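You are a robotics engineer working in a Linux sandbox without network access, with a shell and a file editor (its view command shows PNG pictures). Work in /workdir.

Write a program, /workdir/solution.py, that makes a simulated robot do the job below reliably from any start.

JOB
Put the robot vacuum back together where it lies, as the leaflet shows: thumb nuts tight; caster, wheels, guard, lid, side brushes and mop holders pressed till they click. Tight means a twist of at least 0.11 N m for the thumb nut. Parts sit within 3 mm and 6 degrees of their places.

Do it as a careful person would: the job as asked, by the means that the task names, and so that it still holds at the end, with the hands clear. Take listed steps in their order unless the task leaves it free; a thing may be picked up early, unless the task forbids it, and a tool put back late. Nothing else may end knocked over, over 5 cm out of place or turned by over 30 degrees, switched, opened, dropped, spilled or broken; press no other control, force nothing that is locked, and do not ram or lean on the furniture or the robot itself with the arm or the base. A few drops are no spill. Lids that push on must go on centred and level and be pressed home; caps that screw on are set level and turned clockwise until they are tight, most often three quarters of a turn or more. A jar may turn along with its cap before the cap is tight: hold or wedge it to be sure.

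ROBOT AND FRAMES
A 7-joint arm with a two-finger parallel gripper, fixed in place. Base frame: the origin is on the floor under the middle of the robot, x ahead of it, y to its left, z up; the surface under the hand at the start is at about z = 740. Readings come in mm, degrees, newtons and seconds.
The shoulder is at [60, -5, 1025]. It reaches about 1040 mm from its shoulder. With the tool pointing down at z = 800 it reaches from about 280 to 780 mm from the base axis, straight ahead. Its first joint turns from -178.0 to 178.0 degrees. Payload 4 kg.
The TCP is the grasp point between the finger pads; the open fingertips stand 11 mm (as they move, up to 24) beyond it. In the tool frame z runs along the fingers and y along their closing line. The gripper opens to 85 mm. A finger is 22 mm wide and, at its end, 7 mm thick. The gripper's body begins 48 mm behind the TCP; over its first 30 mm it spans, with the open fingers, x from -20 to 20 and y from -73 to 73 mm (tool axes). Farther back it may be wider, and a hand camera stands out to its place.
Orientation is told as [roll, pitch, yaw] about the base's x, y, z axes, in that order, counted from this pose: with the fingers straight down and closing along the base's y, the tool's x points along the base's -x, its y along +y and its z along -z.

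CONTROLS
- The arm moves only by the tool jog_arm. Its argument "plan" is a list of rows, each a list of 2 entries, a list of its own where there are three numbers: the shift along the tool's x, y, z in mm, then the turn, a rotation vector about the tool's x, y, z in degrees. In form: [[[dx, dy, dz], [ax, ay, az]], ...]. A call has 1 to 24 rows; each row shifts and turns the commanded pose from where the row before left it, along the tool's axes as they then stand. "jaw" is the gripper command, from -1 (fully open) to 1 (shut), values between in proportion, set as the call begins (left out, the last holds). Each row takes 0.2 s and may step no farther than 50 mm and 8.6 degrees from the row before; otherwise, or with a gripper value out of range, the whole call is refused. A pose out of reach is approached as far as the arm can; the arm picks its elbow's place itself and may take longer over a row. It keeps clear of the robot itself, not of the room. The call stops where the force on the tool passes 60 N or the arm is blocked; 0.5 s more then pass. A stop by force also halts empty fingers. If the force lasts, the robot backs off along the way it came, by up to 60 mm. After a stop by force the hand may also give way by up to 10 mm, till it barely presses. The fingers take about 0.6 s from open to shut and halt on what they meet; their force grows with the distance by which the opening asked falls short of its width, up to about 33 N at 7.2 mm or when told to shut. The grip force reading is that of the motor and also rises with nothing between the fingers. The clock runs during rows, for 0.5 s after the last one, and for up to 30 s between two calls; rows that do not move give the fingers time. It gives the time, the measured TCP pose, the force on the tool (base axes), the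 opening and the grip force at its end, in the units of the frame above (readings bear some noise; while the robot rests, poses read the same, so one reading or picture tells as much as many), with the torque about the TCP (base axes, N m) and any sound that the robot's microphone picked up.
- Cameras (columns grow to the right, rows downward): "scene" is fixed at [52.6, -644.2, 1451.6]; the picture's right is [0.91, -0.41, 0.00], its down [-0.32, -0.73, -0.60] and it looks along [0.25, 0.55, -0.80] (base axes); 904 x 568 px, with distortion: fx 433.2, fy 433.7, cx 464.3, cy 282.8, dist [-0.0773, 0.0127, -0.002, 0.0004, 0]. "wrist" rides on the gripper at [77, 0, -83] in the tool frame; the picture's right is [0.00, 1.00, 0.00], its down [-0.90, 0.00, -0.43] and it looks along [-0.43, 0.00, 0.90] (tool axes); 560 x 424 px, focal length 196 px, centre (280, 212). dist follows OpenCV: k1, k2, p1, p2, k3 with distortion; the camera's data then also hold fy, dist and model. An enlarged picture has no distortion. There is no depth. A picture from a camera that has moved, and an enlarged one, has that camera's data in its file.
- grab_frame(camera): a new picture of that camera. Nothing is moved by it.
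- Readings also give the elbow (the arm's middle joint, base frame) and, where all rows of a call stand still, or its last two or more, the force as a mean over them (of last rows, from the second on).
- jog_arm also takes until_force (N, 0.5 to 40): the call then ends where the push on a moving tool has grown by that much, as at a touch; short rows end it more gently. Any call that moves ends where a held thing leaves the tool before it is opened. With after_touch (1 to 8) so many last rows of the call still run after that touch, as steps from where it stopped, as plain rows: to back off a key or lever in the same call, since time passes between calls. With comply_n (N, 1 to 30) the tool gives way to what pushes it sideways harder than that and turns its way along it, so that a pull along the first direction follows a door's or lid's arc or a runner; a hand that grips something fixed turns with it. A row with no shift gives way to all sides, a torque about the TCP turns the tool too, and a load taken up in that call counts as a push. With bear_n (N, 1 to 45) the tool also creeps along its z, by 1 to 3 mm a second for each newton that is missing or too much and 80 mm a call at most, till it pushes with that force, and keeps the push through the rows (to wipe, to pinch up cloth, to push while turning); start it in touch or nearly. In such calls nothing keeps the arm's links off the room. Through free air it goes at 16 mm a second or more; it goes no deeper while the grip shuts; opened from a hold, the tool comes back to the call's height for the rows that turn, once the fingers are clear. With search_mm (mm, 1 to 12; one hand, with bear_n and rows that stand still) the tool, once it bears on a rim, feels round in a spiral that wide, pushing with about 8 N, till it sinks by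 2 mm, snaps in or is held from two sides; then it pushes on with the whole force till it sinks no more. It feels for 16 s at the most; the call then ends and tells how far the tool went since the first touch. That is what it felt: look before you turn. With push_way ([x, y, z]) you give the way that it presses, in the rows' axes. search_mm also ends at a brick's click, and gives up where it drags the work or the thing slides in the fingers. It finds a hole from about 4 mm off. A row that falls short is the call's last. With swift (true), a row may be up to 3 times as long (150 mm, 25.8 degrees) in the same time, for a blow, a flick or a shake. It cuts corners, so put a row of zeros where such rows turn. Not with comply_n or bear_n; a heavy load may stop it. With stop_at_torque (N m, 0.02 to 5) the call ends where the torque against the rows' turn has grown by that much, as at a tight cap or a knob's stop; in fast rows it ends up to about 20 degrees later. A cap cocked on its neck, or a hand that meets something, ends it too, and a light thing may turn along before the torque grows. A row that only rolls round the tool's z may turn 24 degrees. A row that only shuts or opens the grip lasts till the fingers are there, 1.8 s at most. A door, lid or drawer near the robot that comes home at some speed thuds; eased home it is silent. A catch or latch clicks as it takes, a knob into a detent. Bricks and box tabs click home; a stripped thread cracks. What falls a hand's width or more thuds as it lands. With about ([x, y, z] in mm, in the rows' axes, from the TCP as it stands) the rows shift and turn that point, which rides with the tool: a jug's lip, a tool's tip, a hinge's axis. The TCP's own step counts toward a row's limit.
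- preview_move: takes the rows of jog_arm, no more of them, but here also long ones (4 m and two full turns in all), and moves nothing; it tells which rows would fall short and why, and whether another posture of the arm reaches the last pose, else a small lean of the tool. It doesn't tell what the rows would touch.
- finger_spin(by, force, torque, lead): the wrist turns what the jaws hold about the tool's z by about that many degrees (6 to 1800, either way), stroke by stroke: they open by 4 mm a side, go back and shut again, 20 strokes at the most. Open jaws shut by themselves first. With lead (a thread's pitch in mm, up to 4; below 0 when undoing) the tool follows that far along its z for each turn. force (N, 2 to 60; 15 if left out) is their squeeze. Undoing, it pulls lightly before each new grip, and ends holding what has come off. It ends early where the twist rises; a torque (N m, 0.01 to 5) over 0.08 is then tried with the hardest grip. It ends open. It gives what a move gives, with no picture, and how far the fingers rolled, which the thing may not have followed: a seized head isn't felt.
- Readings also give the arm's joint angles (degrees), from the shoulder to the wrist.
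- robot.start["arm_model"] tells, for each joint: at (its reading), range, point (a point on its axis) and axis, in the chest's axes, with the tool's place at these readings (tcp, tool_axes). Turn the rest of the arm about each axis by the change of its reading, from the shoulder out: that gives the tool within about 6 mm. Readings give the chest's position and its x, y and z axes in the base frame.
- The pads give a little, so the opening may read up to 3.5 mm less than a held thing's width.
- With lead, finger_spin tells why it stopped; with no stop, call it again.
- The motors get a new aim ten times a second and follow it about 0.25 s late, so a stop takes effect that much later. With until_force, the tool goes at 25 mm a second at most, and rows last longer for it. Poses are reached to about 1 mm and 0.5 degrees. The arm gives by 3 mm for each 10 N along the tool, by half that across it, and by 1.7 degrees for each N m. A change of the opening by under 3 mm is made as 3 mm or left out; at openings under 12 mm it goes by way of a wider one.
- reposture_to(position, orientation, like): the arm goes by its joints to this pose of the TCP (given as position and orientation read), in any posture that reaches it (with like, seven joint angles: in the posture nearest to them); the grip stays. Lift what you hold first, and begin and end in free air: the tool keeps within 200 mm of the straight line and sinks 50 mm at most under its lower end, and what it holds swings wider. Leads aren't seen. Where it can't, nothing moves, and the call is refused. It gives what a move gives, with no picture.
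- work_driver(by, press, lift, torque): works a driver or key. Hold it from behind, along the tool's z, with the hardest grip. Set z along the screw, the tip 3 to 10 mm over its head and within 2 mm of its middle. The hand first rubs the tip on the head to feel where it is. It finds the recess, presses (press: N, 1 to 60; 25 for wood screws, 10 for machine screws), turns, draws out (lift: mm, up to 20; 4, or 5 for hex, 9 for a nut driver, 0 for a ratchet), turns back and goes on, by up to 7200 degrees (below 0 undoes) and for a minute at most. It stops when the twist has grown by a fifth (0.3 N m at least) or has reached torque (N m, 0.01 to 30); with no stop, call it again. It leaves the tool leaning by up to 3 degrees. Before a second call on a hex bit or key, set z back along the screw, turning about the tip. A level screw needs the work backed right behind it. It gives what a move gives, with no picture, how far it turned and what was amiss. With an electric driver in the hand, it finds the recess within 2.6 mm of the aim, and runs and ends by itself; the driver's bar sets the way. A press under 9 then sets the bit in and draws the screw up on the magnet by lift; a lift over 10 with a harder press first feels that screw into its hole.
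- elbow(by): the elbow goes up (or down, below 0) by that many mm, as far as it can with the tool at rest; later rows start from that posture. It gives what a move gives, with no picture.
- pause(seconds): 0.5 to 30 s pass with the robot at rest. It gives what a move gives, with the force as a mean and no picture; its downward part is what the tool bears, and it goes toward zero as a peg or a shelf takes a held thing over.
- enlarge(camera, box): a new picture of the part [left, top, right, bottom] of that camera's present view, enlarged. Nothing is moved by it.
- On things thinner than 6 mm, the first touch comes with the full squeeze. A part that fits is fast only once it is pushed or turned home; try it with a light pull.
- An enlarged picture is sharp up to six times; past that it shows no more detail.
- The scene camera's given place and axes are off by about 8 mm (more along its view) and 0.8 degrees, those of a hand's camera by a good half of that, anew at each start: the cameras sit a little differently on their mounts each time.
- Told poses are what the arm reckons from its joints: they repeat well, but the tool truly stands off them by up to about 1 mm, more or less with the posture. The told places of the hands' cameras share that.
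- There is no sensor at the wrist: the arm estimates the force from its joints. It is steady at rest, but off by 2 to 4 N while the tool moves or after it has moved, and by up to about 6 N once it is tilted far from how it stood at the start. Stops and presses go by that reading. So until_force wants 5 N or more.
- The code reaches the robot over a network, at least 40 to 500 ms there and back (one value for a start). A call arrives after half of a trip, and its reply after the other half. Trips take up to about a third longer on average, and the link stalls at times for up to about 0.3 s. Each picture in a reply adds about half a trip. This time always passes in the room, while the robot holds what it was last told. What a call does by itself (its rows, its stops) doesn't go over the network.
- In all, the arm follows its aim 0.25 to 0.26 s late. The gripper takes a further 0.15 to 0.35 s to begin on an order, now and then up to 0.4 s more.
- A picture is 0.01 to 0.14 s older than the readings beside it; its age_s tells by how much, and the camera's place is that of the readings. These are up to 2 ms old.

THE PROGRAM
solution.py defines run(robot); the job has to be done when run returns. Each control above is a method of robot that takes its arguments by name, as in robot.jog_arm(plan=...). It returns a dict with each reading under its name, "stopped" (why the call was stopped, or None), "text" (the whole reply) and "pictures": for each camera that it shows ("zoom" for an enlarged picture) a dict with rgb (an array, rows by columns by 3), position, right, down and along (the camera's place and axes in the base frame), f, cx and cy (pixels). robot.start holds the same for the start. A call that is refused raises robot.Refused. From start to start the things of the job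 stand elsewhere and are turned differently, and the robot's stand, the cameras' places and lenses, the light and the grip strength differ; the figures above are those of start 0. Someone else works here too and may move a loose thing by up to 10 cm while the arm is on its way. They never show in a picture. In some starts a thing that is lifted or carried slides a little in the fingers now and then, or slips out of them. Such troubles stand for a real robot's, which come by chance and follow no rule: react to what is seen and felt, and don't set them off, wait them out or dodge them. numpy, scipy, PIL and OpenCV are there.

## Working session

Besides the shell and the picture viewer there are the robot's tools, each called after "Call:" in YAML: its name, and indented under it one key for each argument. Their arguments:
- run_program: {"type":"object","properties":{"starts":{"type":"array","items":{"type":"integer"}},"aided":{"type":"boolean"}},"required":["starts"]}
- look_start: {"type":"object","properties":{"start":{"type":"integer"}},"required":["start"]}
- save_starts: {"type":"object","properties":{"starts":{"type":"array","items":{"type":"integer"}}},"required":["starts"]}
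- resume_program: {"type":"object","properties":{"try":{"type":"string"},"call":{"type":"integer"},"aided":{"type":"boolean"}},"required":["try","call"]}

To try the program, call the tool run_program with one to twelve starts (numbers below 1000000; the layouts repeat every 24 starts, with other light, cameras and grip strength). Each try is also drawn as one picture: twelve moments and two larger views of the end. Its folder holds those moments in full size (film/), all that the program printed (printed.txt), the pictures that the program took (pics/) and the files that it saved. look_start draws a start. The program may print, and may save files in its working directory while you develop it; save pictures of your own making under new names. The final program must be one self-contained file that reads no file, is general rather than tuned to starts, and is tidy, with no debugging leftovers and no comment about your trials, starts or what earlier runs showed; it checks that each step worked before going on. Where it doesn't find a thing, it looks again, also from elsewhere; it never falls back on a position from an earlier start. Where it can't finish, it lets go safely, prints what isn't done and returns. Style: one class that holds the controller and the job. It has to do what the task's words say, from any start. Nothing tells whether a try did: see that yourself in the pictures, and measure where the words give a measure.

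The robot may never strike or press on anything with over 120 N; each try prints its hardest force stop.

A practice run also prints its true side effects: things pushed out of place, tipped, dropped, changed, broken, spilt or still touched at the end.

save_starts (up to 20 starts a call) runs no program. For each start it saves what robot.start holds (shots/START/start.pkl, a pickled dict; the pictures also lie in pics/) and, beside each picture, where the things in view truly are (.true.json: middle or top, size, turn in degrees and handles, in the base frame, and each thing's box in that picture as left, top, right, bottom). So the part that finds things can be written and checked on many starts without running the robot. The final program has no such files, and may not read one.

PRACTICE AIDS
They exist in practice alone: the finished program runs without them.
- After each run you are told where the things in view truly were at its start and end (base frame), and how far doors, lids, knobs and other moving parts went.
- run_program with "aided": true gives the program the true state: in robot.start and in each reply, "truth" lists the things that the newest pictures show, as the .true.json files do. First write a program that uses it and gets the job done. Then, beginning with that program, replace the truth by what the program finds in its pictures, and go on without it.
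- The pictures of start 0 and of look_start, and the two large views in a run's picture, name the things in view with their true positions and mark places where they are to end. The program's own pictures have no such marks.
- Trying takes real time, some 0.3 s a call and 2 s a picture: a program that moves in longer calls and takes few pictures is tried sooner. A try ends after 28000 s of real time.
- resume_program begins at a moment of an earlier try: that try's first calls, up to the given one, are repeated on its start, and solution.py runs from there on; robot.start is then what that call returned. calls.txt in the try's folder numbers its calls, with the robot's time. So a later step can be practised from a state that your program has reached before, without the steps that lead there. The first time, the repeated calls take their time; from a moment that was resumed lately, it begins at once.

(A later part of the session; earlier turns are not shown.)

```bash
cd /workdir/dev; cat p1_geom.py p2_things.py
```

```text
"""Reassembles the robot vacuum in the order of its leaflet.

Every thing is a small model of boxes and rods. Colours in the wrist camera say roughly where
a thing is, its edges say exactly where. The same fit calibrates the camera on the vacuum,
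measures how a part sits in the fingers and checks it in its seat.
Lengths are mm, angles degrees, poses 4x4 matrices in the base frame unless said otherwise.
"""
from itertools import islice, product
from types import SimpleNamespace as Record

import cv2
import numpy as np
from scipy.spatial.transform import Rotation

EYE = np.eye(3)
UP = EYE[2]
BOTH = (1, -1)
CORNERS = np.array([(x, y, z) for x in BOTH for y in BOTH for z in BOTH])
RING = np.array([(np.cos(angle), np.sin(angle), z) for angle in np.arange(12) * np.pi / 6 for z in BOTH])


# ---------------------------------------------------------------- poses

def turn(axis, degrees):
    return cv2.Rodrigues(np.radians(degrees) * np.asarray(axis, float))[0]


def rotvec(rotation):
    return Rotation.from_matrix(rotation).as_rotvec(degrees=True)


def pose(position=(0, 0, 0), rotation=EYE):
    frame = np.eye(4)
    frame[:3, :3], frame[:3, 3] = rotation, position
    return frame


def flat(x, y, z, yaw=0.0):
    return pose((x, y, z), turn(UP, yaw))


def inverse(frame):
    return pose(-frame[:3, :3].T @ frame[:3, 3], frame[:3, :3].T)


def apply(frame, points):
    return np.asarray(points, float) @ frame[:3, :3].T + frame[:3, 3]


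def shifted(frame, offset):
    return pose(frame[:3, 3] + offset, frame[:3, :3])


def nudged(frame, step):
    """The frame shifted by step[:3] and turned about its own origin by step[3:]."""
    return pose(frame[:3, 3] + step[:3], turn(step[3:], 1.0) @ frame[:3, :3])


def difference(frame, origin):
    """The step that nudges origin onto frame."""
    return np.r_[frame[:3, 3] - origin[:3, 3], rotvec(frame[:3, :3] @ origin[:3, :3].T)]


def heading(vector):
    return np.degrees(np.arctan2(vector[1], vector[0]))


def wrap(angle, period=360.0):
    return (angle + period / 2) % period - period / 2


def unit(vectors):
    return vectors / np.maximum(np.linalg.norm(vectors, axis=-1, keepdims=True), 1e-9)


def norm(vector):
    return float(np.linalg.norm(vector))


# ---------------------------------------------------------------- shapes

def box(size, foot, colour, at=(0, 0), bevel=0.0, yaw=0.0, base=np.eye(4)):
    """A box standing at height foot over base."""
    return Record(round=False, half=np.array(size) / 2, frame=base @ flat(*at, foot + size[2] / 2, yaw),
                  colour=colour, bevel=bevel)


def rod(diameter, length, foot, colour, at=(0, 0), bevel=0.0, axis=EYE):
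    """A cylinder standing at height foot, then turned about its middle by axis."""
    solid = box((diameter, diameter, length), foot, colour, at, bevel)
    solid.round, solid.frame = True, solid.frame @ pose(rotation=axis)
    return solid


def spread(length):
    """Evenly spaced stations between -1 and 1 for an edge of this length."""
    count = max(2, int(round(length / 2.5)))
    return (np.arange(count) + 0.5) / count * 2 - 1


def edge_rows(points, tangent, first, second, bevel=0.0):
    """Edge samples: core point, tangent, the normals of the two faces, the bevel's radius."""
    columns = np.broadcast_arrays(points - bevel * (first + second), tangent, first, second)
    return np.c_[np.hstack(columns), np.full(len(points), bevel)]


def outline(half, height, rounded=False, top=1, wall=0, bevel=0.0):
    """Edge samples round a level rectangle or circle; wall is 1 outside, -1 in a hole, 0 for paint."""
    if rounded:
        angle = spread(max(2 * np.pi * half[0], 80)) * np.pi
        out = np.c_[np.cos(angle), np.sin(angle), 0 * angle]
        points = out * half[0]
    else:
        sides = [(sign * EYE[k], EYE[1 - k] * half[1 - k] * 0.94, half[k]) for k in (0, 1) for sign in (1, -1)]
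        runs = [np.outer(spread(2 * norm(along)), along) + normal * far for normal, along, far in sides]
        out = np.vstack([np.tile(side[0], (len(run), 1)) for side, run in zip(sides, runs)])
        points = np.vstack(runs)
    return edge_rows(points + height * UP, np.cross(UP, out), top * UP, wall * out if wall else top * UP, bevel)


def moved_edges(frame, rows):
    turned = (rows[:, :12].reshape(-1, 4, 3) @ frame[:3, :3].T).reshape(-1, 12)
    turned[:, :3] += frame[:3, 3]
    return np.c_[turned, rows[:, 12]]


def paint(size, height, at=(0, 0), yaw=0.0, top=1, wall=0):
    """Edge samples of a level mark: a rectangle, or a disc where size is one number."""
    return moved_edges(flat(*at, 0, yaw), outline(np.broadcast_to(size, 2) / 2, height, np.isscalar(size), top, wall))


def mouths(size, tall):
    """Edge samples of both ends of an upright hole."""
    return [paint(size, tall, wall=-1), paint(size, 0, top=-1, wall=-1)]


def ball_edges(radius, height):
    """Edge samples that lie on a ball's outline from wherever it is seen."""
    tangents = unit(np.array([way for way in np.ndindex(3, 3, 3) if way != (1, 1, 1)]) - 1.0)
    tangents = np.vstack([tangents @ turn((1, 2, 3), degrees) for degrees in (0, 8)])
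    return edge_rows(np.tile(height * UP, (len(tangents), 1)), tangents, 0 * UP, 0 * UP, radius)


def solid_edges(solid):
    half = solid.half
    rows = [outline(half, top * half[2], solid.round, top, 1, solid.bevel) for top in BOTH]
    upright = np.outer(spread(2 * half[2]) * 0.85, half * UP)
    for sign in (1, -1):
        if solid.round:
            rows.append(edge_rows(upright, sign * UP, 0 * UP, 0 * UP, half[0]))
        else:
            rows += [edge_rows(upright + half * (sign, other, 0), UP, sign * EYE[0], other * EYE[1], solid.bevel)
                     for other in (1, -1)]
    return moved_edges(solid.frame, np.vstack(rows))


def shape(solids, rough=(), marks=(), hollows=(), glossy=False):
    """A model: solids with true edges, rough solids that only give colour and hide things, marks, and hollows."""
    edges = [solid_edges(solid) for solid in solids] + list(marks) + [np.zeros((0, 13))]
    solids = [*solids, *rough]
    hull = np.vstack([apply(solid.frame, solid.half * (RING if solid.round else CORNERS)) for solid in solids])
    middle = (hull.min(0) + hull.max(0)) / 2
    weights = [solid.half.prod() for solid in solids]
    return Record(solids=solids, hollows=hollows, edges=np.vstack(edges), hull=hull, middle=middle, glossy=glossy,
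                  centre=np.average([solid.frame[:3, 3] for solid in solids], 0, weights),
                  radius=1.04 * np.linalg.norm(hull - middle, axis=1).max())


def span(solid, frame, origin, rays, grow):
    """Where rays enter and leave a solid of a thing that stands at frame."""
    place, half = frame @ solid.frame, np.maximum(solid.half + grow, 0)
    origin, rays = (origin - place[:3, 3]) @ place[:3, :3], rays @ place[:3, :3]
    safe = np.where(np.abs(rays) < 1e-9, 1e-9, rays)
    one, two = (-half - origin) / safe, (half - origin) / safe
    near, far = np.maximum.reduce(list(np.minimum(one, two).T)), np.minimum.reduce(list(np.maximum(one, two).T))
    if solid.round:
        a = np.maximum(safe[:, 0] ** 2 + safe[:, 1] ** 2, 1e-12)
        b = (origin[:2] * safe[:, :2]).sum(1)
        square = b * b - a * (origin[:2] @ origin[:2] - half[0] ** 2)
        root = np.sqrt(np.maximum(square, 0))
        near = np.where(square > 0, np.maximum(near, (-b - root) / a), np.inf)
        far = np.minimum(far, (-b + root) / a)
    return near, far


def cast(things, origin, rays, grow=0.0):
    """Distance and colour at which each ray first meets one of the (shape, pose) things."""
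    depth, colour = np.full(len(rays), np.inf), np.full(len(rays), -1)
    for model, frame in things:
        line = apply(frame, model.middle) - origin
        chosen = np.flatnonzero(line @ line - (rays @ line) ** 2 < (model.radius + 2 * abs(grow)) ** 2)
        if len(chosen) == 0:
            continue
        gaps = [(*span(hollow, frame, origin, rays[chosen], -grow), hollow.colour) for hollow in model.hollows]
        for solid in model.solids:
            near, far = span(solid, frame, origin, rays[chosen], grow)
            shown = np.full(len(chosen), solid.colour)
            for enter, leave, lining in gaps:
                within = (enter < near) & (near < leave)
                near[within], shown[within] = leave[within], lining
            hit = (near < far) & (near > 0) & (near < depth[chosen])
            depth[chosen[hit]], colour[chosen[hit]] = near[hit], shown[hit]
    return depth, colour


def outside(solid, points):
    """How far the points lie outside a solid; below zero within it."""
    local = np.abs((points - solid.frame[:3, 3]) @ solid.frame[:3, :3])
    if solid.round:
        local = np.c_[np.hypot(local[:, 0], local[:, 1]), np.zeros(len(local)), local[:, 2]]
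    gap = local - solid.half
    return np.linalg.norm(np.maximum(gap, 0), axis=1) + np.minimum(gap.max(1), 0)


def clearance(things, points, enough=80.0):
    """Distance from each point to the nearest of the (shape, pose) things, up to enough."""
    best = np.full(len(points), enough)
    for model, frame in things:
        local = (points - frame[:3, 3]) @ frame[:3, :3]
        chosen = np.flatnonzero(np.linalg.norm(local - model.middle, axis=1) < model.radius + enough)
        if len(chosen):
            gap = np.min([outside(solid, local[chosen]) for solid in model.solids], 0)
            gap = np.max([gap, *[-outside(hollow, local[chosen]) for hollow in model.hollows]], 0)
            best[chosen] = np.minimum(best[chosen], gap)
    return best


# ---------------------------------------------------------------- edges in pictures

def project(view, points):
    local = (points - view.frame[:3, 3]) @ view.frame[:3, :3]
    return view.centre + view.f * local[..., :2] / np.maximum(local[..., 2:], 1.0)


def rays_through(view, pixels):
    return unit(np.c_[(pixels - view.centre) / view.f, np.ones(len(pixels))]) @ view.frame[:3, :3].T


def in_picture(view, pixels, margin=0.0):
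    return ((pixels > margin) & (pixels < np.array(view.rgb.shape[1::-1]) - margin)).all(-1)


def visible_edges(view, model, frame, others=()):
    """The model's edge points that the view can see, their tangents, and which are on the outline."""
    rows = moved_edges(frame, model.edges)
    core, tangent, first, second, bevel = np.split(rows, [3, 6, 9, 12], axis=1)
    eye = view.frame[:3, 3]
    sight = unit(eye - core)
    facing = np.c_[(first * sight).sum(1), (second * sight).sum(1)]
    limb = ~first.any(1)
    rim = limb | (facing.min(1) < 0.08)
    across = unit(np.cross(tangent, sight))
    across *= np.where(limb, 1, np.sign((across * (first + second)).sum(1)))[:, None]
    points = core + bevel * np.where(rim[:, None], across, unit(first + second))
    keep = (limb | (facing.max(1) > 0.08)) & (np.abs((tangent * sight).sum(1)) < 0.95)
    keep &= in_picture(view, project(view, points), 4)
    points, tangent, rim = points[keep], tangent[keep], rim[keep]
    distance, rays = np.linalg.norm(points - eye, axis=1), unit(points - eye)
    keep = cast([(model, frame)], eye, rays, -0.5)[0] > distance - 1.5
    keep &= cast(others, eye, rays, 1.0)[0] > distance - 2.5
    return points[keep], tangent[keep], rim[keep]


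def match_edges(view, points, tangent, reach):
    """For each edge point, the best change of colour within reach mm across it in the picture."""
    pixels = project(view, points)
    along = unit(project(view, points + tangent) - pixels)
    normal = along[:, ::-1] * (1, -1)
    scale = view.f / ((points - view.frame[:3, 3]) @ view.frame[:3, 2])
    limit = np.maximum(reach * scale, 2.0)
    steps = np.arange(-int(limit.max()) - 2, int(limit.max()) + 3)
    profile = 0
    for slide in (-2, 0, 2):
        grid = (pixels + slide * along - 0.5)[:, None] + steps[None, :, None] * normal[:, None]
        profile += cv2.remap(view.smooth, grid.astype(np.float32), None, cv2.INTER_LINEAR, borderMode=cv2.BORDER_REPLICATE)
    slope = np.linalg.norm(profile[:, 2:] - profile[:, :-2], axis=2) / 3
    before, middle, after = slope[:, :-2], slope[:, 1:-1], slope[:, 2:]
    contrast = middle / (profile[:, 2:-2].mean(2) / 3 + 25)
    offsets = steps[2:-2] / limit[:, None]
    merit = np.where((middle >= before) & (middle > after) & (np.abs(offsets) <= 1),
                     np.sqrt(contrast) * np.exp(-offsets ** 2), 0)
    best = (np.arange(len(points)), merit.argmax(1))
    bend = np.minimum(before[best] - 2 * middle[best] + after[best], -1e-6)
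    offset = steps[2:-2][best[1]] + np.clip(0.5 * (before[best] - after[best]) / bend, -0.5, 0.5)
    weight = np.where(merit[best] > 0, np.clip(contrast[best] / 0.12 - 0.3, 0, 1), 0)
    return Record(points=points, normal=normal, scale=scale, weight=weight,
                  level=(pixels * normal).sum(1) + offset)


def edge_misses(view, match, points=None):
    """How far, in mm, the model's edge points lie from the edges found for them."""
    pixels = project(view, match.points if points is None else points)
    return ((pixels * match.normal).sum(1) - match.level) / match.scale


def robust_step(miss, slope, weight, reach, prior, drift):
    """The least-squares step for linearised misses that pays little heed to the stray ones."""
    step = np.zeros(len(drift))
    for _ in range(5):
        trust = weight / (1 + ((miss + slope @ step) / (0.35 * reach)) ** 2) ** 2 / 0.8 ** 2
        step = -np.linalg.solve(slope.T * trust @ slope + prior, slope.T * trust @ miss + prior @ drift)
    return step


def fit(views, model, frame, doubt, others=(), reaches=(3.0, 2.0, 1.2, 0.7, 0.5), axes=EYE):
    """Refines a pose on the edges in the views; doubt holds its six errors along and about axes.

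    Returns the pose and the share of the model's outline that lies on an edge in the pictures.
    """
    guess, support = frame, 0.0
    basis = np.kron(np.eye(2), axes)
    prior = basis / np.square(doubt) @ basis.T
    for reach in reaches:
        seen = [(view, visible_edges(view, model, frame, [*others, *view.hand])) for view in views]
        seen = [(view, match_edges(view, points, tangent, reach), rim)
                for view, (points, tangent, rim) in seen if len(points) > 5]
        if not seen:
            return guess, 0.0
        local = [apply(inverse(frame), match.points) for _, match, _ in seen]
        weight = np.concatenate([match.weight * np.where(rim, 1, 0.6) for _, match, rim in seen])

        def misses(trial):
            return np.concatenate([edge_misses(view, match, apply(trial, points))
                                   for (view, match, _), points in zip(seen, local)])

        miss = misses(frame)
        slope = np.array([misses(nudged(frame, step)) - miss for step in 0.01 * np.eye(6)]).T / 0.01
        step = robust_step(miss, slope, weight, reach, prior, difference(frame, guess))
        frame = nudged(frame, step)
        counts = np.concatenate([np.where(rim, 1, 0.3) for _, _, rim in seen])
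        near = np.abs(miss + slope @ step) < np.concatenate([0.3 + 0.5 / match.scale for _, match, _ in seen])
        support = float((counts * near * np.concatenate([m.weight > 0.15 for _, m, _ in seen])).sum() / counts.sum())
    return frame, support
from p1_geom import *  #DEV


# ---------------------------------------------------------------- the things of the job

WOOD, DARK, LIGHT, RED, YELLOW, GREEN, TEAL, SKY, BLUE, PURPLE, STEEL, MIXED, UNSEEN, STALE = range(14)
CLICK, THREAD = "click", "thread"
ALONG_X, ALONG_Y = turn(EYE[1], 90), turn(EYE[0], 90)
DECK_HEIGHT = 66.0

# The vacuum's frame lies in the middle of its deck, with x toward the caster.
STUDS = [(80, 51 * side) for side in BOTH]
BRUSH_PEGS = [(96, 106 * side) for side in BOTH]
MOP_PEGS = [(-87, 93 * side) for side in BOTH]
WHEEL_BAYS = [(0, 127 * side) for side in BOTH]
POCKETS = [((31, 31), 20, (132, 0)), ((39, 77), 31, (80, 0)), ((27, 71), 22, (-58, 0)), ((57, 99), 40, (-109, 0)),
           *[((89, 37), 30, at) for at in WHEEL_BAYS]]
SENSORS = [((x, y * side), yaw * side) for x, y, yaw in ((137.6, 58.4, 23), (60.8, 136.5, 66), (-131.8, 70.1, 152))
           for side in BOTH]
VACUUM = shape(
    [],
    [rod(330, DECK_HEIGHT - 0.5, -DECK_HEIGHT, LIGHT), *[rod(6, 14, 0, MIXED, at) for at in STUDS],
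     *[rod(10, 9, 0, MIXED, at) for at in BRUSH_PEGS + MOP_PEGS],
     *[rod(32, 0.2, -0.4, YELLOW, at) for at in BRUSH_PEGS], *[rod(40, 0.2, -0.4, TEAL, at) for at in MOP_PEGS]],
    [*[paint(size, 0, at) for size, _, at in POCKETS], paint((74.7, 187.2), 0),
     *[paint(31.9, 0.3, at) for at in BRUSH_PEGS], *[paint(39.8, 0.3, at) for at in MOP_PEGS],
     *[paint((6.6, 15.6), 0.3, at, yaw) for at, yaw in SENSORS]],
    [box((*size, 99), -depth, colour, at) for size, depth, at, colour in
     [((74.7, 187.2), 4, (0, 0), LIGHT), ((54, 138), 30, (0, 0), DARK), ((28.5, 165), 26.5, (0, 0), DARK),
      *[(*pocket, DARK) for pocket in POCKETS]]])

# The leaflet's frame lies in the middle of its front foot, with x toward the wall.
LEAFLET_FACE = pose(rotation=turn(EYE[1], -60)) @ pose((152, 0, 0))
LEAFLET = shape([], [box((304, 427, 1), -1, LIGHT, base=LEAFLET_FACE), box((304, 427, 1), 0, MIXED, (152, 0)),
                     box((304, 427, 1), -1, MIXED, base=flat(304, 0, 0, 180) @ LEAFLET_FACE)],
                [moved_edges(LEAFLET_FACE, paint((304, 427), 0))])
WALL = shape([], [box((100, 3000, 1200), 0, MIXED, (50, 0))])


def grip(width, height, floor, yaw=90, at=(0, 0), seats=True):
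    """Where the pads may hold a part: closing along yaw (None: any), with no fingertip under floor."""
    return Record(width=width, point=np.r_[at, height], floor=floor, yaw=yaw, seats=seats, frame=np.eye(4))


def end_grip(tall):
    """A grip from underside to top, for a part that lies on its side."""
    hold = grip(tall, -1, -9, at=(0, -tall / 2), seats=False)
    hold.frame = pose(rotation=ALONG_Y.T)
    return hold


def kind(name, model, grips, seats, level, entry, top, period=180, yaw=90, rolls=(0,), fastening=None, straddle=0.0,
         soft=False, give=0.0, two_sided=False):
    """A sort of part. Its frame lies in the middle of its underside, with x along its length.

    Seated, that frame lies at one of the seats, at the height level over the deck and turned by yaw;
    entry is the height at which it first meets the vacuum. It looks the same after a turn by period
    (0: round), and upside down if it is two_sided; it mostly lies rolled about its x by one of rolls.
    The fingertips, opened to straddle, push it home at its own height top, where it may yield by give.
    """
    main = max((solid for solid in model.solids if solid.colour != MIXED), key=lambda solid: solid.half.prod())
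    return Record(name=name, model=model, grips=grips, seats=seats, level=level, entry=entry, top=top, period=period,
                  yaw=yaw, rolls=rolls, fastening=fastening, straddle=straddle, soft=soft, give=give,
                  two_sided=two_sided, colour=main.colour)


def arm_of_brush(size, foot, colour, radius, bevel=0.0):
    return [box(size, foot, colour, turn(UP, yaw)[:2, 0] * radius, bevel, yaw=yaw) for yaw in (0, 120, 240)]


KINDS = [
    kind("water cartridge",
         shape([box((70.1, 26.1, 32.1), 0, SKY, bevel=1.6)], [rod(14, 1, 32, MIXED)], [paint(13.8, 32.8)]),
         [grip(26, 24, 2), grip(70, 24, 2, 0), end_grip(32)], [(-58, 0)], -22, 0, 32, rolls=(0, 90, 180)),
    kind("ball caster",
         shape([box((30.1, 30.1, 30.1), 0, LIGHT, bevel=1.6)], [rod(21, 6, 30, STEEL), rod(14, 4, 36, STEEL)],
               [ball_edges(12, 29)]),
         [grip(30, 21, 2), grip(30, 21, 2, 0), end_grip(41)], [(132, 0)], -20, 0, 41, 90, rolls=(0, 90),
         fastening=CLICK),
    kind("battery pack",
         shape([box((76.1, 38.1, 30.1), 0, BLUE, bevel=1.6)], [box((54.5, 20.7, 0.3), 30, LIGHT)],
               [paint((54.5, 20.7), 30.2)]),
         [grip(38, 21, 2), grip(76, 21, 2, 0, seats=False), end_grip(30)], [(80, 0)], -31, 0, 30, rolls=(0, 90, 180)),
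    kind("battery cover",
         shape([box((126.1, 49.6, 3.3), 0, DARK), box((40, 11.9, 12), 3.3, DARK, bevel=1.6)], [],
               [paint(7.7, 3.3, (51.1 * side, 0)) for side in BOTH]),
         [grip(12, 11, 4.5), grip(40, 11, 4.5, 0)], [(80, 0)], 0, 14, 15),
    kind("thumb nut",
         shape([rod(21.8, 10.8, 0, YELLOW)], [rod(22, 0.4, 11.4, YELLOW)],
               [paint(6.5, 11.8), paint(6.5, 0, top=-1)], [rod(6.5, 99, -40, MIXED)], glossy=True),
         [grip(22.5, 8, 1.5, None), end_grip(12)], STUDS, 3.5, 14, 12.3, 0, rolls=(0, 90), fastening=THREAD,
         two_sided=True),
    kind("brush roller",
         shape([box((12, 27.6, 22.3), 0, YELLOW, (75.9 * side, 0), 1) for side in BOTH],
               [rod(25, 138, 14 - 69, RED, axis=ALONG_X)]),
         [grip(26, 13, 2)], [(0, 0)], -26.5, -4, 27),
    kind("roller guard",
         shape([box((186.1, 73.5, 4), 0, DARK), *[box((36.1, 9.1, 12), 4, MIXED, (0, 24.5 * side), 1.6) for side in BOTH]],
               [], mouths((142, 38.7), 4), [box((142, 38.7, 99), -40, DARK)]),
         [grip(58, 11.5, 5.2), *[grip(36, 11.5, 5.2, 0, (0, 24.5 * side), False) for side in BOTH]],
         [(0, 0)], -4, 0, 16, fastening=CLICK, straddle=42),
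    kind("dust cassette",
         shape([box((98, 56, 40.1), 0, PURPLE, bevel=0.8)], [], mouths((75.3, 43.8), 40.1)[:1],
               [box((75.3, 43.8, 99), 10, MIXED)]),
         [grip(56, 30, 2), *[grip(11.4, 30, 14, 0, (43.3 * side, 0), False) for side in BOTH]],
         [(-109, 0)], -40, 0, 40, straddle=44),
    kind("foam filter",
         shape([box((74.2, 42.2, 12.1), 0, DARK, bevel=1.8)]),
         [grip(42, 11, 1.5), grip(74, 9, 1.5, 0, seats=False)], [(-109, 0)], -30, 0, 12, soft=True, give=3,
         two_sided=True),
    kind("pleated filter",
         shape([box((74.1, 42.1, 14.2), 0, GREEN, bevel=1.8)], [box((66, 34, 0.4), 14, LIGHT)],
               [paint((66.1, 34.1), 14.3)]),
         [grip(42, 12, 1.5), grip(74, 9, 1.5, 0, seats=False)], [(-109, 0)], -18, 0, 14, rolls=(0, 180), give=5),
    kind("cassette lid",
         shape([box((97.9, 55.9, 3), 3, PURPLE), box((39.6, 12.1, 11.7), 6, PURPLE, bevel=1.6)],
               [box((74, 42, 3), 0, PURPLE)]),
         [grip(12, 13.5, 7.2), grip(40, 13.5, 7.2, 0)], [(-109, 0)], -3, 0, 18, fastening=CLICK),
    kind("side brush",
         shape([rod(26.2, 12.8, 0, YELLOW), *arm_of_brush((9.2, 5.7, 2.9), 0.9, YELLOW, 17.5, 0.8)],
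               [rod(22, 2.1, 12.8, YELLOW), *arm_of_brush((16, 4, 2), 1, DARK, 31)],
               [paint(22, 14.9), paint(10, 0, top=-1, wall=-1)]),
         [grip(26, 11, 5, None)], BRUSH_PEGS, 0, 9, 15.2, 120, fastening=CLICK),
    kind("drive wheel",
         shape([box((88.1, 36.2, 30), 0, DARK, bevel=1.6), rod(59.8, 19, 32.2 - 9.5, DARK, axis=ALONG_Y),
                rod(38.2, 20.5, 32.2 - 10.25, LIGHT, axis=ALONG_Y)]),
         [grip(20.4, 41, 31), grip(60, 33, 32, 0, seats=False), end_grip(62)], WHEEL_BAYS, -30, 0, 62, yaw=0,
         rolls=(0, 90), fastening=CLICK),
    kind("mop holder",
         shape([rod(72.4, 3.3, 0, TEAL), rod(24.1, 11.9, 3.3, TEAL, bevel=0.9)]),
         [grip(24, 11, 4.5, None)], MOP_PEGS, 1.5, 9, 15.6, 0, fastening=CLICK),
    kind("mop pad",
         shape([rod(58.3, 13.5, 0, LIGHT, bevel=0.4)], [], mouths(25.4, 13.5), [rod(25.4, 99, -40, LIGHT)]),
         [grip(58, 8.5, 1.5, None)], MOP_PEGS, 4.5, 17, 13.7, 0, straddle=36, two_sided=True),
]


# ---------------------------------------------------------------- the arm and its hand

FLIP = np.diag([1.0, -1.0, -1.0])
OPEN = 85.0


def pointing(side, lean=0.0):
    """Tool axes with the camera toward the heading side and the fingers leaning that way from straight down."""
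    return turn(UP, side) @ turn(EYE[1], -lean) @ FLIP


def fingertip(opening):
    """How far the fingertips stand beyond the TCP; they swing on links as the hand opens."""
    return np.sqrt(57.15 ** 2 - (opening / 2 - 5.5) ** 2) - 32.9


def hand_shape(opening):
    """What of the hand hides things from its camera, in the tool frame."""
    tip, inner = fingertip(opening), opening / 2
    return shape([], [box((76, 90, 40), -100, UNSEEN), *[
        box((width, thick, tall), tip - back - tall, UNSEEN, (0, side * (inner + gap + thick / 2)))
        for width, thick, tall, back, gap in ((22, 7.5, 38, 0, 0), (22, 16, 26, 13, 0), (40, 76 - inner, 70, 33, -3))
        for side in BOTH]])


def hand_balls(opening):
    """Balls (x, y, z, radius) in the tool frame that cover the hand and the wrist."""
    tip, inner = fingertip(opening), opening / 2
    balls = [(x, side * (inner + out), tip - back, radius) for side in BOTH
             for x, out, back, radius in ((-8, 3.5, 3.5, 3.5), (0, 3.5, 3.5, 3.5), (8, 3.5, 3.5, 3.5), (-6, 5, 13, 6),
                                          (6, 5, 13, 6), (-4, 8, 25, 9), (4, 8, 25, 9), (-6, 11, 40, 13), (6, 11, 40, 13),
                                          (-7, 21, 52, 12), (7, 21, 52, 12))]
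    balls += [(0, y, -66, 22) for y in (-52, -20, 20, 52)] + [(0, 0, z, 46) for z in range(-112, -330, -35)]
    return np.array(balls + [(84, 0, -98, 27), (62, 28, -165, 32), (62, -28, -165, 32), (-46, 0, -125, 24)])


def arm_sizes(start):
    model = start["arm_model"]
    joints = np.array(model["point"]) + start["chest position"]
    return Record(shoulder=np.r_[joints[0, :2], joints[1, 2]], upper=norm(joints[3] - joints[1]),
                  fore=norm(joints[5] - joints[3]), hand=norm(np.array(model["tcp"]) - model["point"][5]))


def posture(arm, tool):
    """The joint angles that put the tool at a pose with the elbow straight up."""
    line = tool[:3, 3] - arm.hand * tool[:3, 2] - arm.shoulder
    reach = norm(line)
    cosines = (line[2] / reach, (arm.upper ** 2 + reach ** 2 - arm.fore ** 2) / (2 * arm.upper * reach),
               (reach ** 2 - arm.upper ** 2 - arm.fore ** 2) / (2 * arm.upper * arm.fore))
    slope, rise, elbow = np.degrees(np.arccos(np.clip(cosines, -1, 1)))
    wrist = (turn(UP, heading(line)) @ turn(EYE[1], slope - rise + elbow)).T @ tool[:3, :3]
    roll, bend = -heading(wrist[:, 2]), np.degrees(np.arccos(np.clip(wrist[2, 2], -1, 1)))
    return np.array([heading(line), slope - rise, 0, elbow, roll, bend, wrap(180 - heading(wrist[2, :2] * (-1, 1)))])


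def reachable(arm, tool, least_lift=5.0, slack=0.0):
    """Whether the arm reaches a pose in comfort, give or take slack."""
    line = tool[:3, 3] - arm.hand * tool[:3, 2] - arm.shoulder
    if not 240 - 4 * slack < norm(line) < arm.upper + arm.fore - 7 + slack or norm(line[:2]) < 150:
        return False
    _, lift, _, _, roll, bend, spin = posture(arm, tool)
    return max(least_lift - lift, abs(roll) - 110, 10 - bend, bend - 109, abs(spin) - 160) < slack


def around_shoulder(arm, tool):
    """A pose as bearing, radius, height, lean (two angles) and twist, all seen from the shoulder."""
    line = tool[:3, 3] - arm.shoulder
    axes = turn(UP, -heading(line)) @ tool[:3, :3]
    lean = unit(np.cross(-UP, axes[:, 2])) * np.degrees(np.arccos(np.clip(-axes[2, 2], -1, 1)))
    return np.r_[heading(line), norm(line[:2]), line[2], lean[:2], heading(turn(-lean, 1.0) @ axes[:, 0])]


def from_shoulder(arm, numbers):
    bearing = turn(UP, numbers[0])
    return pose(arm.shoulder + bearing @ (numbers[1], 0, numbers[2]),
                bearing @ turn(np.r_[numbers[3:5], 0], 1.0) @ pointing(numbers[5]))


def swing(arm, start, goal):
    """Poses from start to goal round the shoulder, twisting the way that the last joint allows."""
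    first, last = around_shoulder(arm, start), around_shoulder(arm, goal)
    change = last - first
    travel = norm(np.r_[np.radians(change[0]) * max(first[1], last[1]), change[1:3]])
    count = int(max(travel / 44, norm(np.r_[change[3:5], abs(change[0]) + abs(change[5])]) / 7.5)) + 1
    return [from_shoulder(arm, first + change * (k + 1) / count) for k in range(count)]


def straight(start, goal, stride=48.0):
    change = difference(goal, start)
    count = int(max(norm(change[:3]) / stride, norm(change[3:]) / 8.3)) + 1
    return [nudged(start, change * (k + 1) / count) for k in range(count)]
```

```bash
cd /workdir/dev; cat p3_sight.py
```

```text
from p2_things import *  #DEV


# ---------------------------------------------------------------- colours in pictures

HUES = ((10, RED), (44, WOOD), (75, YELLOW), (160, GREEN), (194, TEAL), (212, SKY), (243, BLUE), (310, PURPLE),
        (361, RED))
DECK_TINT = np.array([0.95, 1.0, 1.07])


def blurred(image):
    small = cv2.resize(np.float32(image), None, fx=1 / 8, fy=1 / 8, interpolation=cv2.INTER_AREA)
    return cv2.resize(cv2.GaussianBlur(small, (0, 0), 8), image.shape[1::-1])


def colours(smooth, balance):
    """Each pixel's colour class; balance holds the gains that make grey things grey.

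    Greys count as light or dark by their brightness against that of the wood round them.
    """
    rgb = cv2.GaussianBlur(smooth, (0, 0), 0.6) * balance.astype(np.float32)
    hue, saturation, value = cv2.split(cv2.cvtColor(rgb, cv2.COLOR_RGB2HSV))
    limits, names = np.array(HUES).T
    classes = names[np.searchsorted(limits, hue)]
    green, blue = rgb[..., 1], rgb[..., 2]
    classes[(classes == WOOD) & (hue > 31) & (green - blue > 0.32 * (green + blue + 6))] = YELLOW
    grey = saturation * value < 0.24 * value + 4
    wood = (classes == WOOD) & ~grey
    usual = np.median(value[wood]) if wood.mean() > 0.03 else 70.0
    shade = (blurred(value * wood) + 0.03 * usual) / (blurred(wood) + 0.03)
    classes[grey] = np.where(value > np.minimum(1.35 * shade, 135), LIGHT, DARK)[grey]
    return classes.astype(np.uint8)


def make_view(picture, lens, balance, bias):
    """A picture with its camera's pose: as told, less the offset bias, then corrected by the pose lens."""
    axes = np.c_[picture["right"], picture["down"], picture["along"]]
    told = pose(picture["position"] - bias, Rotation.from_matrix(axes).as_matrix())
    rgb = np.asarray(picture["rgb"])
    smooth = cv2.GaussianBlur(rgb.astype(np.float32), (0, 0), 0.8)
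    return Record(rgb=rgb, smooth=smooth, classes=colours(smooth, balance), told=told, frame=told @ lens,
                  f=picture["f"], centre=np.array([picture["cx"], picture["cy"]]), hand=[])


def mounting(views, tools):
    """The camera's told pose on the tool, and the level offset between its told places and the tool's."""
    rows = np.vstack([np.c_[tool[:3, :3], EYE[:, :2]] for tool in tools])
    lines = np.concatenate([view.told[:3, 3] - tool[:3, 3] for view, tool in zip(views, tools)])
    numbers = np.linalg.lstsq(rows, lines, rcond=None)[0]
    turns = Rotation.from_matrix([tool[:3, :3].T @ view.told[:3, :3] for view, tool in zip(views, tools)])
    return pose(numbers[:3], turns.mean().as_matrix()), np.r_[numbers[3:], 0]


def sample(view, image, points, outside=UNSEEN):
    """What an image of the view's size holds at these points of the room."""
    pixels = project(view, points)
    seen = in_picture(view, pixels)
    column, row = np.moveaxis(np.where(seen[..., None], pixels, 0).astype(int), -1, 0)
    return np.where(seen.reshape(seen.shape + (1,) * (image.ndim - 2)), image[row, column], outside)


def on_plane(view, pixels, height):
    rays = rays_through(view, np.reshape(pixels, (-1, 2)))
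    return view.frame[:3, 3] + rays * ((height - view.frame[2, 3]) / np.minimum(rays[:, 2], -0.02))[:, None]


def sketch(view, point, cell, known=()):
    """A coarse copy of the view with cells of about that many mm at point; known things are blanked as MIXED.

    Its mask cut holds what the hand hides and the picture's border.
    """
    eye = view.frame[:3, 3]
    scale = view.f / ((point - eye) @ view.frame[:3, 2])
    stride = max(1, int(round(cell * scale)))
    classes = view.classes[stride // 2::stride, stride // 2::stride].copy()
    coarse = Record(classes=classes, rgb=classes, frame=view.frame, f=view.f / stride, cell=stride / scale,
                    centre=(view.centre - stride // 2 - 0.5) / stride + 0.5)
    coarse.pixels = np.indices(classes.shape)[::-1].reshape(2, -1).T + 0.5
    coarse.rays = rays_through(coarse, coarse.pixels)
    coarse.cut = blank_out(coarse, view.hand) | ~in_picture(coarse, coarse.pixels, 1).reshape(classes.shape)
    blank_out(coarse, known)
    return coarse


def blank_out(coarse, things):
    hidden = (cast(things, coarse.frame[:3, 3], coarse.rays, 3.0)[1] >= 0).reshape(coarse.classes.shape)
    coarse.classes[hidden] = MIXED
    return hidden


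def colours_seen(model, frame, eye, rays):
    """The colour that a thing shows along each ray; the upright faces of a glossy one mirror the table."""
    depth, drawn = cast([(model, frame)], eye, rays)
    if model.glossy:
        hits = np.flatnonzero(drawn >= 0)
        higher = eye + rays[hits] * depth[hits, None] + UP
        drawn[hits[clearance([(model, frame)], higher) < 0.4]] = MIXED
    return drawn


def overlap(coarse, model, frame, search):
    """Slides a thing's picture by up to search mm to where it explains most of a sketch.

    Returns its pose there, the area that it explains, and that area as a share of its own.
    """
    middle = apply(frame, model.middle)
    outline_pixels = project(coarse, apply(frame, model.hull))
    rim, reach = int(7 / coarse.cell) + 2, int(search / coarse.cell) + 1
    size = np.array(coarse.classes.shape[::-1])
    low = np.clip(outline_pixels.min(0), -size, size).astype(int) - rim
    columns, rows = np.clip(outline_pixels.max(0), 0, 2 * size).astype(int) + rim - low
    pixels = np.indices((rows, columns))[::-1].reshape(2, -1).T + low + 0.5
    drawn = colours_seen(model, frame, coarse.frame[:3, 3], rays_through(coarse, pixels)).reshape(rows, columns)
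    areas = {colour: np.count_nonzero(drawn == colour) for colour in set(np.unique(drawn)) - {-1, MIXED}}
    if not areas:
        return frame, 0.0, 0.0
    weights = {colour: min(np.sqrt(max(areas.values()) / area), 3) for colour, area in areas.items()}
    seen = cv2.warpAffine(coarse.classes, np.c_[np.eye(2), reach - low], (int(columns + 2 * reach), int(rows + 2 * reach)),
                          flags=cv2.INTER_NEAREST, borderValue=UNSEEN)
    inner, outer = (cv2.dilate(np.uint8(drawn >= 0), np.ones((2 * k + 1, 2 * k + 1), np.uint8)) for k in (1, rim))
    bare, blank = (seen == WOOD) | (seen >= STALE), seen == MIXED
    layers = [(-0.5 * ~(bare | blank), outer - inner)]
    for colour, weight in weights.items():
        worths = (0, -0.4, 1) if colour == STEEL else (0, -1, -0.4)
        worth = np.select([seen == colour, seen == colour + STALE, blank, bare], [1, 0.3, *worths[:2]], worths[2])
        layers.append((worth, weight * (drawn == colour)))
    gain = sum(cv2.matchTemplate(np.float32(worth), np.float32(mask), cv2.TM_CCORR) for worth, mask in layers)
    row, column = np.unravel_index(cv2.GaussianBlur(gain, (0, 0), 0.7).argmax(), gain.shape)
    moved = on_plane(coarse, project(coarse, middle) + (column - reach, row - reach), middle[2])[0]
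    shown = max(1 - blank[row:row + rows, column:column + columns][drawn >= 0].mean(), 0.6)
    share = float(gain[row, column] / sum(weights[colour] * area for colour, area in areas.items()) / shown)
    return shifted(frame, moved - middle), share * shown * sum(areas.values()) * coarse.cell ** 2, share


def best_overlap(coarse, model, frames, search, step):
    """The best of these poses after sliding, refined in its turn about the vertical within step degrees."""
    best = max((overlap(coarse, model, frame, search) for frame in frames), key=lambda result: result[2])
    for part in (0.5, 0.25) if best[2] > 0.1 else ():
        turns = [nudged(best[0], np.r_[0, 0, 0, 0, 0, side * part * step]) for side in ((0, 1, -1) if step else (0,))]
        best = max((overlap(coarse, model, frame, search * part) for frame in turns), key=lambda result: result[2])
    return best


def resting(model, rotation, point):
    """The pose in which the model lies on the level of point with its middle over it."""
    return pose(point - np.r_[(rotation @ model.middle)[:2], (model.hull @ rotation[2]).min()], rotation)


def fit_vacuum(view, frames, search, others=()):
    """The vacuum's pose as one view shows it, begun from each of these guesses, and how well the edges bear it out."""
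    coarse = sketch(view, frames[0][:3, 3], 2)
    fits = [fit([view], VACUUM, best_overlap(coarse, VACUUM, [frame], search, 3)[0], (8, 8, 8, 0.7, 0.7, 2), others,
                (5, 4, 3, 2, 1.2, 0.7, 0.5)) for frame in frames]
    return max(fits, key=lambda result: result[1])


def calibrate(views, frame, deck):
    """The lens correction and the vacuum's pose that best explain the views, given the felt height of its deck."""
    seen = []
    for view in views:
        shown, support = fit_vacuum(view, [shifted(frame, rise * UP) for rise in (0, 10, -10)], 25)
        if support > 0.6:
            match = match_edges(view, *visible_edges(view, VACUUM, shown, view.hand)[:2], 0.6)
            seen.append((view, match, apply(inverse(shown), match.points)))
    if len(seen) < 4:
        raise RuntimeError("the vacuum's edges are not clear in the pictures")

    def misses(numbers):
        for (view, _, _), slip in zip(seen, numbers[10:].reshape(-1, 6)):
            view.frame = nudged(view.told @ nudged(np.eye(4), numbers[:6]), slip)
        return np.concatenate([edge_misses(view, match, apply(flat(*numbers[6:10]), local))
                               for view, match, local in seen])

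    numbers = first = np.r_[np.zeros(6), frame[:2, 3], deck or frame[2, 3], heading(frame[:3, 0]), np.zeros(6 * len(seen))]
    doubt = np.r_[6, 6, 10, 0.6, 0.6, 0.6, 20, 20, 0.1 if deck else 20, 5, np.tile([0.3] * 3 + [0.04] * 3, len(seen))]
    weight = np.concatenate([match.weight for _, match, _ in seen])
    for reach in (50, 10, 2, 0.8):
        miss = misses(numbers)
        slope = np.array([misses(numbers + step) - miss for step in 0.01 * np.eye(len(numbers))]).T / 0.01
        numbers = numbers + robust_step(miss, slope, weight, reach, np.diag(doubt ** -2.0), numbers - first)
    for view in views:
        view.frame = view.told
    return nudged(np.eye(4), numbers[:6]), flat(*numbers[6:10])


DEBUG = lambda *a: None  #DEV
def ways_to_lie(sort):
    """The usual rotations of a kind of part on the table, in groups that may look alike, and the step within each."""
    for roll in sort.rolls:
        step = 10 if sort.model.radius > 60 else 15
        if roll % 180:
            for quarter in range(0, 360, 90):
                yield [turn(UP, quarter + yaw) @ turn(EYE[0], roll) for yaw in range(0, 90, step)], step
        else:
            yield [turn(UP, yaw) @ turn(EYE[0], roll) for yaw in range(0, sort.period or 1, step)], sort.period and step


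def fit_lying(view, sort, frame, others):
    """The exact pose of a part that rests on a level surface, and how well the edges bear it out."""
    spin = 5.0 if sort.period or frame[2, 2] < 0.5 else 0.01
    return fit([view], sort.model, frame, (4, 4, 0.2, 0.05, 0.05, spin), others, (4.0, 2.5, 1.5, 0.8, 0.5))


def fit_held(view, held):
    """The pose of a part in the fingers, where it may have slid or pivoted, and how well the edges bear it out.

    A small part shows too little perspective to tell a pivot or a sideways shift from a slide downward.
    """
    frame, axes = view.tool @ held.local, view.tool[:3, :3]
    twist = 1.0 if held.kind.period or abs(frame[2, 2]) < 0.5 else 0.3
    firm, loose, pivots = (1.2, 0.8, 0.4, 0.4, 0.7, twist), (1.5, 0.8, 2, 0.8, 4, twist), (0, 7, -7, 18, -18)
    if held.model.radius < 16:
        firm, loose, pivots = (0.3, 0.8, 1.5, 0.3, 0.3, twist), (0.3, 0.8, 2, 0.3, 0.3, twist), (0,)
    best = fit([view], held.model, frame, firm, (), (2.5, 1.5, 0.8, 0.5), axes)
    bar = best[1] + 0.08
    pad = apply(view.tool, (0, 0, 15))
    for slide, pivot in product((0, 3, 6, 10), pivots) if bar < 1 else ():
        guess = pose(pad - slide * UP, turn(axes[:, 1], pivot)) @ pose(-pad) @ frame
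        trial = fit([view], held.model, guess, loose, (), (3.0, 1.8, 1.0, 0.5), axes)
        merit = trial[1] - 0.002 * abs(pivot)
        if merit > bar:
            best, bar = trial, merit
    return best


def turned_over(model, frame):
    return frame @ pose(2 * model.middle, FLIP)


def knurled(view, frame):
    """Whether the twelve ribs show on the top of a thumb nut that is taken to lie at frame; its underside is smooth."""
    ring = apply(frame, [turn(UP, yaw) @ (9.5, 0, 11.3) for yaw in np.arange(96) * 3.75])
    waves = np.fft.rfft(np.log(sample(view, view.smooth[..., 1], ring) + 10)) / 48
    DEBUG("ribs", frame, norm(waves[11:14]))  #DEV
    return norm(waves[11:14]) > 0.05


def hidden(view, model, frame, others):
    """Whether the hand or other things hide much of a part."""
    eye = view.frame[:3, 3]
    lines = apply(frame, 0.7 * model.hull + 0.3 * model.middle) - eye
    return np.mean(cast([*others, *view.hand], eye, unit(lines), 3.0)[0] < np.linalg.norm(lines, axis=1)) > 0.25


def patches(coarse, colour):
    """The middles of the patches of one colour that are big enough for a part, the biggest first."""
    square = np.ones((3, 3), np.uint8)
    filled = np.uint8(coarse.classes == colour)
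    if colour in (DARK, LIGHT):
        filled = cv2.morphologyEx(np.uint8(~np.isin(coarse.classes, (WOOD, MIXED))), cv2.MORPH_OPEN, square)
    regions = cv2.connectedComponents(filled)[1]
    whole = ~np.isin(regions, [0, *np.unique(regions[cv2.dilate(np.uint8(coarse.cut), square) > 0])])
    mask = np.uint8(whole & (coarse.classes == colour))
    mask = cv2.morphologyEx(mask, cv2.MORPH_OPEN if colour == DARK else cv2.MORPH_CLOSE, square)
    _, _, stats, middles = cv2.connectedComponentsWithStats(mask)
    areas = stats[1:, cv2.CC_STAT_AREA] * coarse.cell ** 2
    return [middles[k + 1] + 0.5 for k in np.argsort(-areas) if (80 if colour == YELLOW else 200) < areas[k] < 25000]


def recognise(view, coarse, colour, point, others):
    """The part of that main colour which lies at point, or None."""
    best = None
    for sort in (sort for sort in KINDS if sort.colour == colour):
        for rotations, step in ways_to_lie(sort):
            frames = [resting(sort.model, rotation, point) for rotation in rotations]
            frame, area, share = best_overlap(coarse, sort.model, frames, 0.5 * sort.model.radius + 8, step)
            if share > 0.35:
                frame, support = fit_lying(view, sort, frame, others)
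                DEBUG(sort, frame, area, share, support)  #DEV
                merit = np.sqrt(area) * share * (support + 0.1) * (1 if frame[2, 2] > 0.5 else 0.85)
                if support > 0.35 and share + support > 1.15 and (best is None or merit > best.merit):
                    best = Record(kind=sort, frame=frame, merit=merit, trust=share + support)
    return best


def keep_newcomer(view, earlier, sort, height):
    """Leaves of a view's colours only those of this kind of part that an earlier view from the same place lacks.

    STALE is added to the colour of what has not changed; shadows and other changes become MIXED.
    """
    pixels = np.indices(view.classes.shape)[::-1].reshape(2, -1).T + 0.5
    grid = np.float32(project(earlier, on_plane(view, pixels, height)).reshape(*view.classes.shape, 2) - 0.5)
    before = cv2.remap(earlier.smooth, grid, None, cv2.INTER_LINEAR, borderMode=cv2.BORDER_REPLICATE)
    ratio = np.log((view.smooth + 20) / (before + 20))
    ratio = cv2.blur(ratio - np.median(ratio, (0, 1)), (3, 3))
    changed = cv2.morphologyEx(np.uint8(np.abs(ratio).max(2) > 0.1), cv2.MORPH_OPEN, np.ones((5, 5), np.uint8)) > 0
    shaded = (view.classes == cv2.remap(earlier.classes, grid, None, cv2.INTER_NEAREST)) & (ratio[..., 1] < 0)
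    own = np.isin(view.classes, [solid.colour for solid in sort.model.solids])
    view.classes[changed & ~own] = MIXED
    view.classes[~changed | shaded & own] += STALE


def clusters(coarse, sort):
    """The pixels round which a sketch holds most of a kind's colours, the likeliest first."""
    worth = np.select([coarse.classes == sort.colour, coarse.classes >= MIXED], [1, 0], 0.4)
    heat = cv2.GaussianBlur(np.float32(worth), (0, 0), 0.45 * sort.model.radius / coarse.cell)
    rows, columns = np.nonzero((heat == cv2.dilate(heat, np.ones((5, 5)))) & (heat > 0.05))
    return np.c_[columns, rows][np.argsort(-heat[rows, columns])] + 0.5


def meeting(views, pixels):
    """The point nearest to the rays through one pixel of each view."""
    rays = [rays_through(view, np.reshape(pixel, (1, 2))) for view, pixel in zip(views, pixels)]
    across = [EYE - ray.T @ ray for ray in rays]
    return np.linalg.solve(sum(across), sum(matrix @ view.frame[:3, 3] for matrix, view in zip(across, views)))


def rough_poses(sketches, sort, point):
    """The poses in which a part near point best explains sketches from several sides: level ones, and any others."""
    model = sort.model

    def slid(rotation, middle, search):
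        results = [overlap(coarse, model, pose(middle - rotation @ model.middle, rotation), search) for coarse in sketches]
        pixels = [project(coarse, apply(result[0], model.middle)) for coarse, result in zip(sketches, results)]
        return Record(rotation=rotation, middle=meeting(sketches, pixels), area=sum(result[1] for result in results),
                      share=np.mean([result[2] for result in results]))

    rotations = [turn(UP, yaw) @ turn(EYE[1], tilt) @ turn(UP, spin) for tilt in np.arange(9) * 22.5
                 for yaw in np.linspace(0, 360, max(1, round(16 * np.sin(np.radians(tilt)))), endpoint=False)
                 for spin in np.arange(0, sort.period or 1, 15 if tilt % 180 == 0 else 30)]
    trials = sorted((slid(rotation, point, 0.5 * model.radius + 12) for rotation in rotations), key=lambda trial: -trial.area)
    firsts = {tuple(np.round(1.3 * trial.rotation[:, 2])): trial for trial in trials[::-1] if trial.share > 0.1}
    levels = {tuple(np.round(trial.rotation[2])): trial for trial in trials[::-1] if is_level(trial.rotation)}
    starts = [(trial, EYE) for trial in trials[:8] + [trial for trial in firsts.values() if trial.area < trials[7].area]]
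    for best, axes in starts + [(trial, [UP]) for trial in levels.values()]:
        for step in (12, 12, 6, 6, 3):
            turns = [EYE, *[turn(axis, side * step) for axis in axes for side in BOTH]]
            best = max((slid(change @ best.rotation, best.middle, 8) for change in turns), key=lambda trial: trial.area)
        if best.share > 0.15:
            yield pose(best.middle - best.rotation @ model.middle, best.rotation)


def is_level(rotation):
    return np.abs(rotation[2, :3]).max() > 0.995


def recognise_anyhow(views, sketches, sort, point, others, table, seats=()):
    """The part of that kind which lies near point in whatever pose, perhaps in or over one of the seats, or None.

    Of poses that the pictures bear out alike, a level one and one that explains more edges is preferred.
    """
    model = sort.model

    def judged(frame, tilt=8.0):
        frame, support = fit(views, model, frame, (5, 5, 5, tilt, tilt, 8), others, (6, 4, 3, 2, 1.2, 0.8, 0.5))
        points = apply(frame, model.hull)
        sunk = max(table - points[:, 2].min(), -clearance(others, points).min(), 2) - 2
        share = np.mean([overlap(coarse, model, frame, 0)[2] for coarse in sketches])
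        edges = sum(len(visible_edges(view, model, frame, others)[0]) for view in views)
        trust = support + 0.5 * share - 0.03 * sunk
        merit = trust + 0.6 * np.log(1 + support * edges) + 0.1 * is_level(frame)
        DEBUG(sort, frame, sunk, share, support, edges, merit)  #DEV
        return Record(kind=sort, frame=frame, trust=trust, merit=merit)

    frames = [*rough_poses(sketches, sort, point), *[
        shifted(seat, rise * UP) for seat in seats if norm((seat[:3, 3] - point)[:2]) < 0.5 * model.radius + 10
        for rise in np.arange(0, sort.entry - sort.level + 4, 6)]]
    found = [judged(frame, 0.3 if is_level(frame) else 8) for frame in frames]
    if found:
        frame = max(found, key=lambda part: part.merit).frame
        found += [judged(frame @ pose(model.centre, rotation) @ pose(-model.centre))
                  for rotation in Rotation.create_group("O").as_matrix()]
    best = max((part for part in found if part.trust > 0.75), key=lambda part: part.merit, default=None)
    if best and sort.two_sided and best.frame[2, 2] < 0:
        best.frame = turned_over(model, best.frame)
    return best


def table_outline(views, vacuum):
    """The corners of the wooden top on which the vacuum lies, as far as 900 mm from it."""
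    centre, steps = vacuum[:3, 3] - DECK_HEIGHT * UP, 5.0 * np.arange(-180, 181)
    grid = np.stack([*np.meshgrid(steps, steps), np.zeros((361, 361))], -1)
    radius = np.linalg.norm(grid, axis=-1)
    sketches = [sketch(view, on_plane(view, view.centre, centre[2])[0], 4, [(VACUUM, vacuum)]) for view in views]

    def wood(frame):
        votes, points = [], apply(frame, grid)
        for view, coarse in zip(views, sketches):
            seen, shade = sample(coarse, coarse.classes, points), sample(view, view.smooth[..., 1], points)
            brown = seen == WOOD
            usual = np.median(shade[brown & (radius < 480)]) if (brown & (radius < 480)).any() else 0
            other = np.isin(seen, (DARK, LIGHT)) | brown & (shade > 1.6 * usual)
            votes.append(np.select([other, brown & (shade > 0.6 * usual)], [-1, 1]))
        mask = cv2.morphologyEx(np.uint8(np.sum(votes, 0) > 0), cv2.MORPH_OPEN, np.ones((5, 5), np.uint8))
        return cv2.morphologyEx(mask | (radius < 165), cv2.MORPH_CLOSE, np.ones((25, 25), np.uint8))

    frame = flat(*centre, cv2.minAreaRect(cv2.findNonZero(wood(pose(centre)) * (radius < 560)))[2])
    mask = wood(frame)
    (left, right), (low, high) = (steps[count > 0.4 * count.max()][[0, -1]] for count in (mask.sum(0), mask.sum(1)))
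    return apply(frame, [(left, low, 0), (right, low, 0), (right, high, 0), (left, high, 0)])[:, :2]


def inside(corners, points):
    """How far inside a convex outline the points lie, in plan."""
    sides = unit(np.roll(corners, -1, 0) - corners)
    offsets = np.asarray(points)[..., None, :2] - corners
    return (sides[:, 0] * offsets[..., 1] - sides[:, 1] * offsets[..., 0]).min(-1)
```

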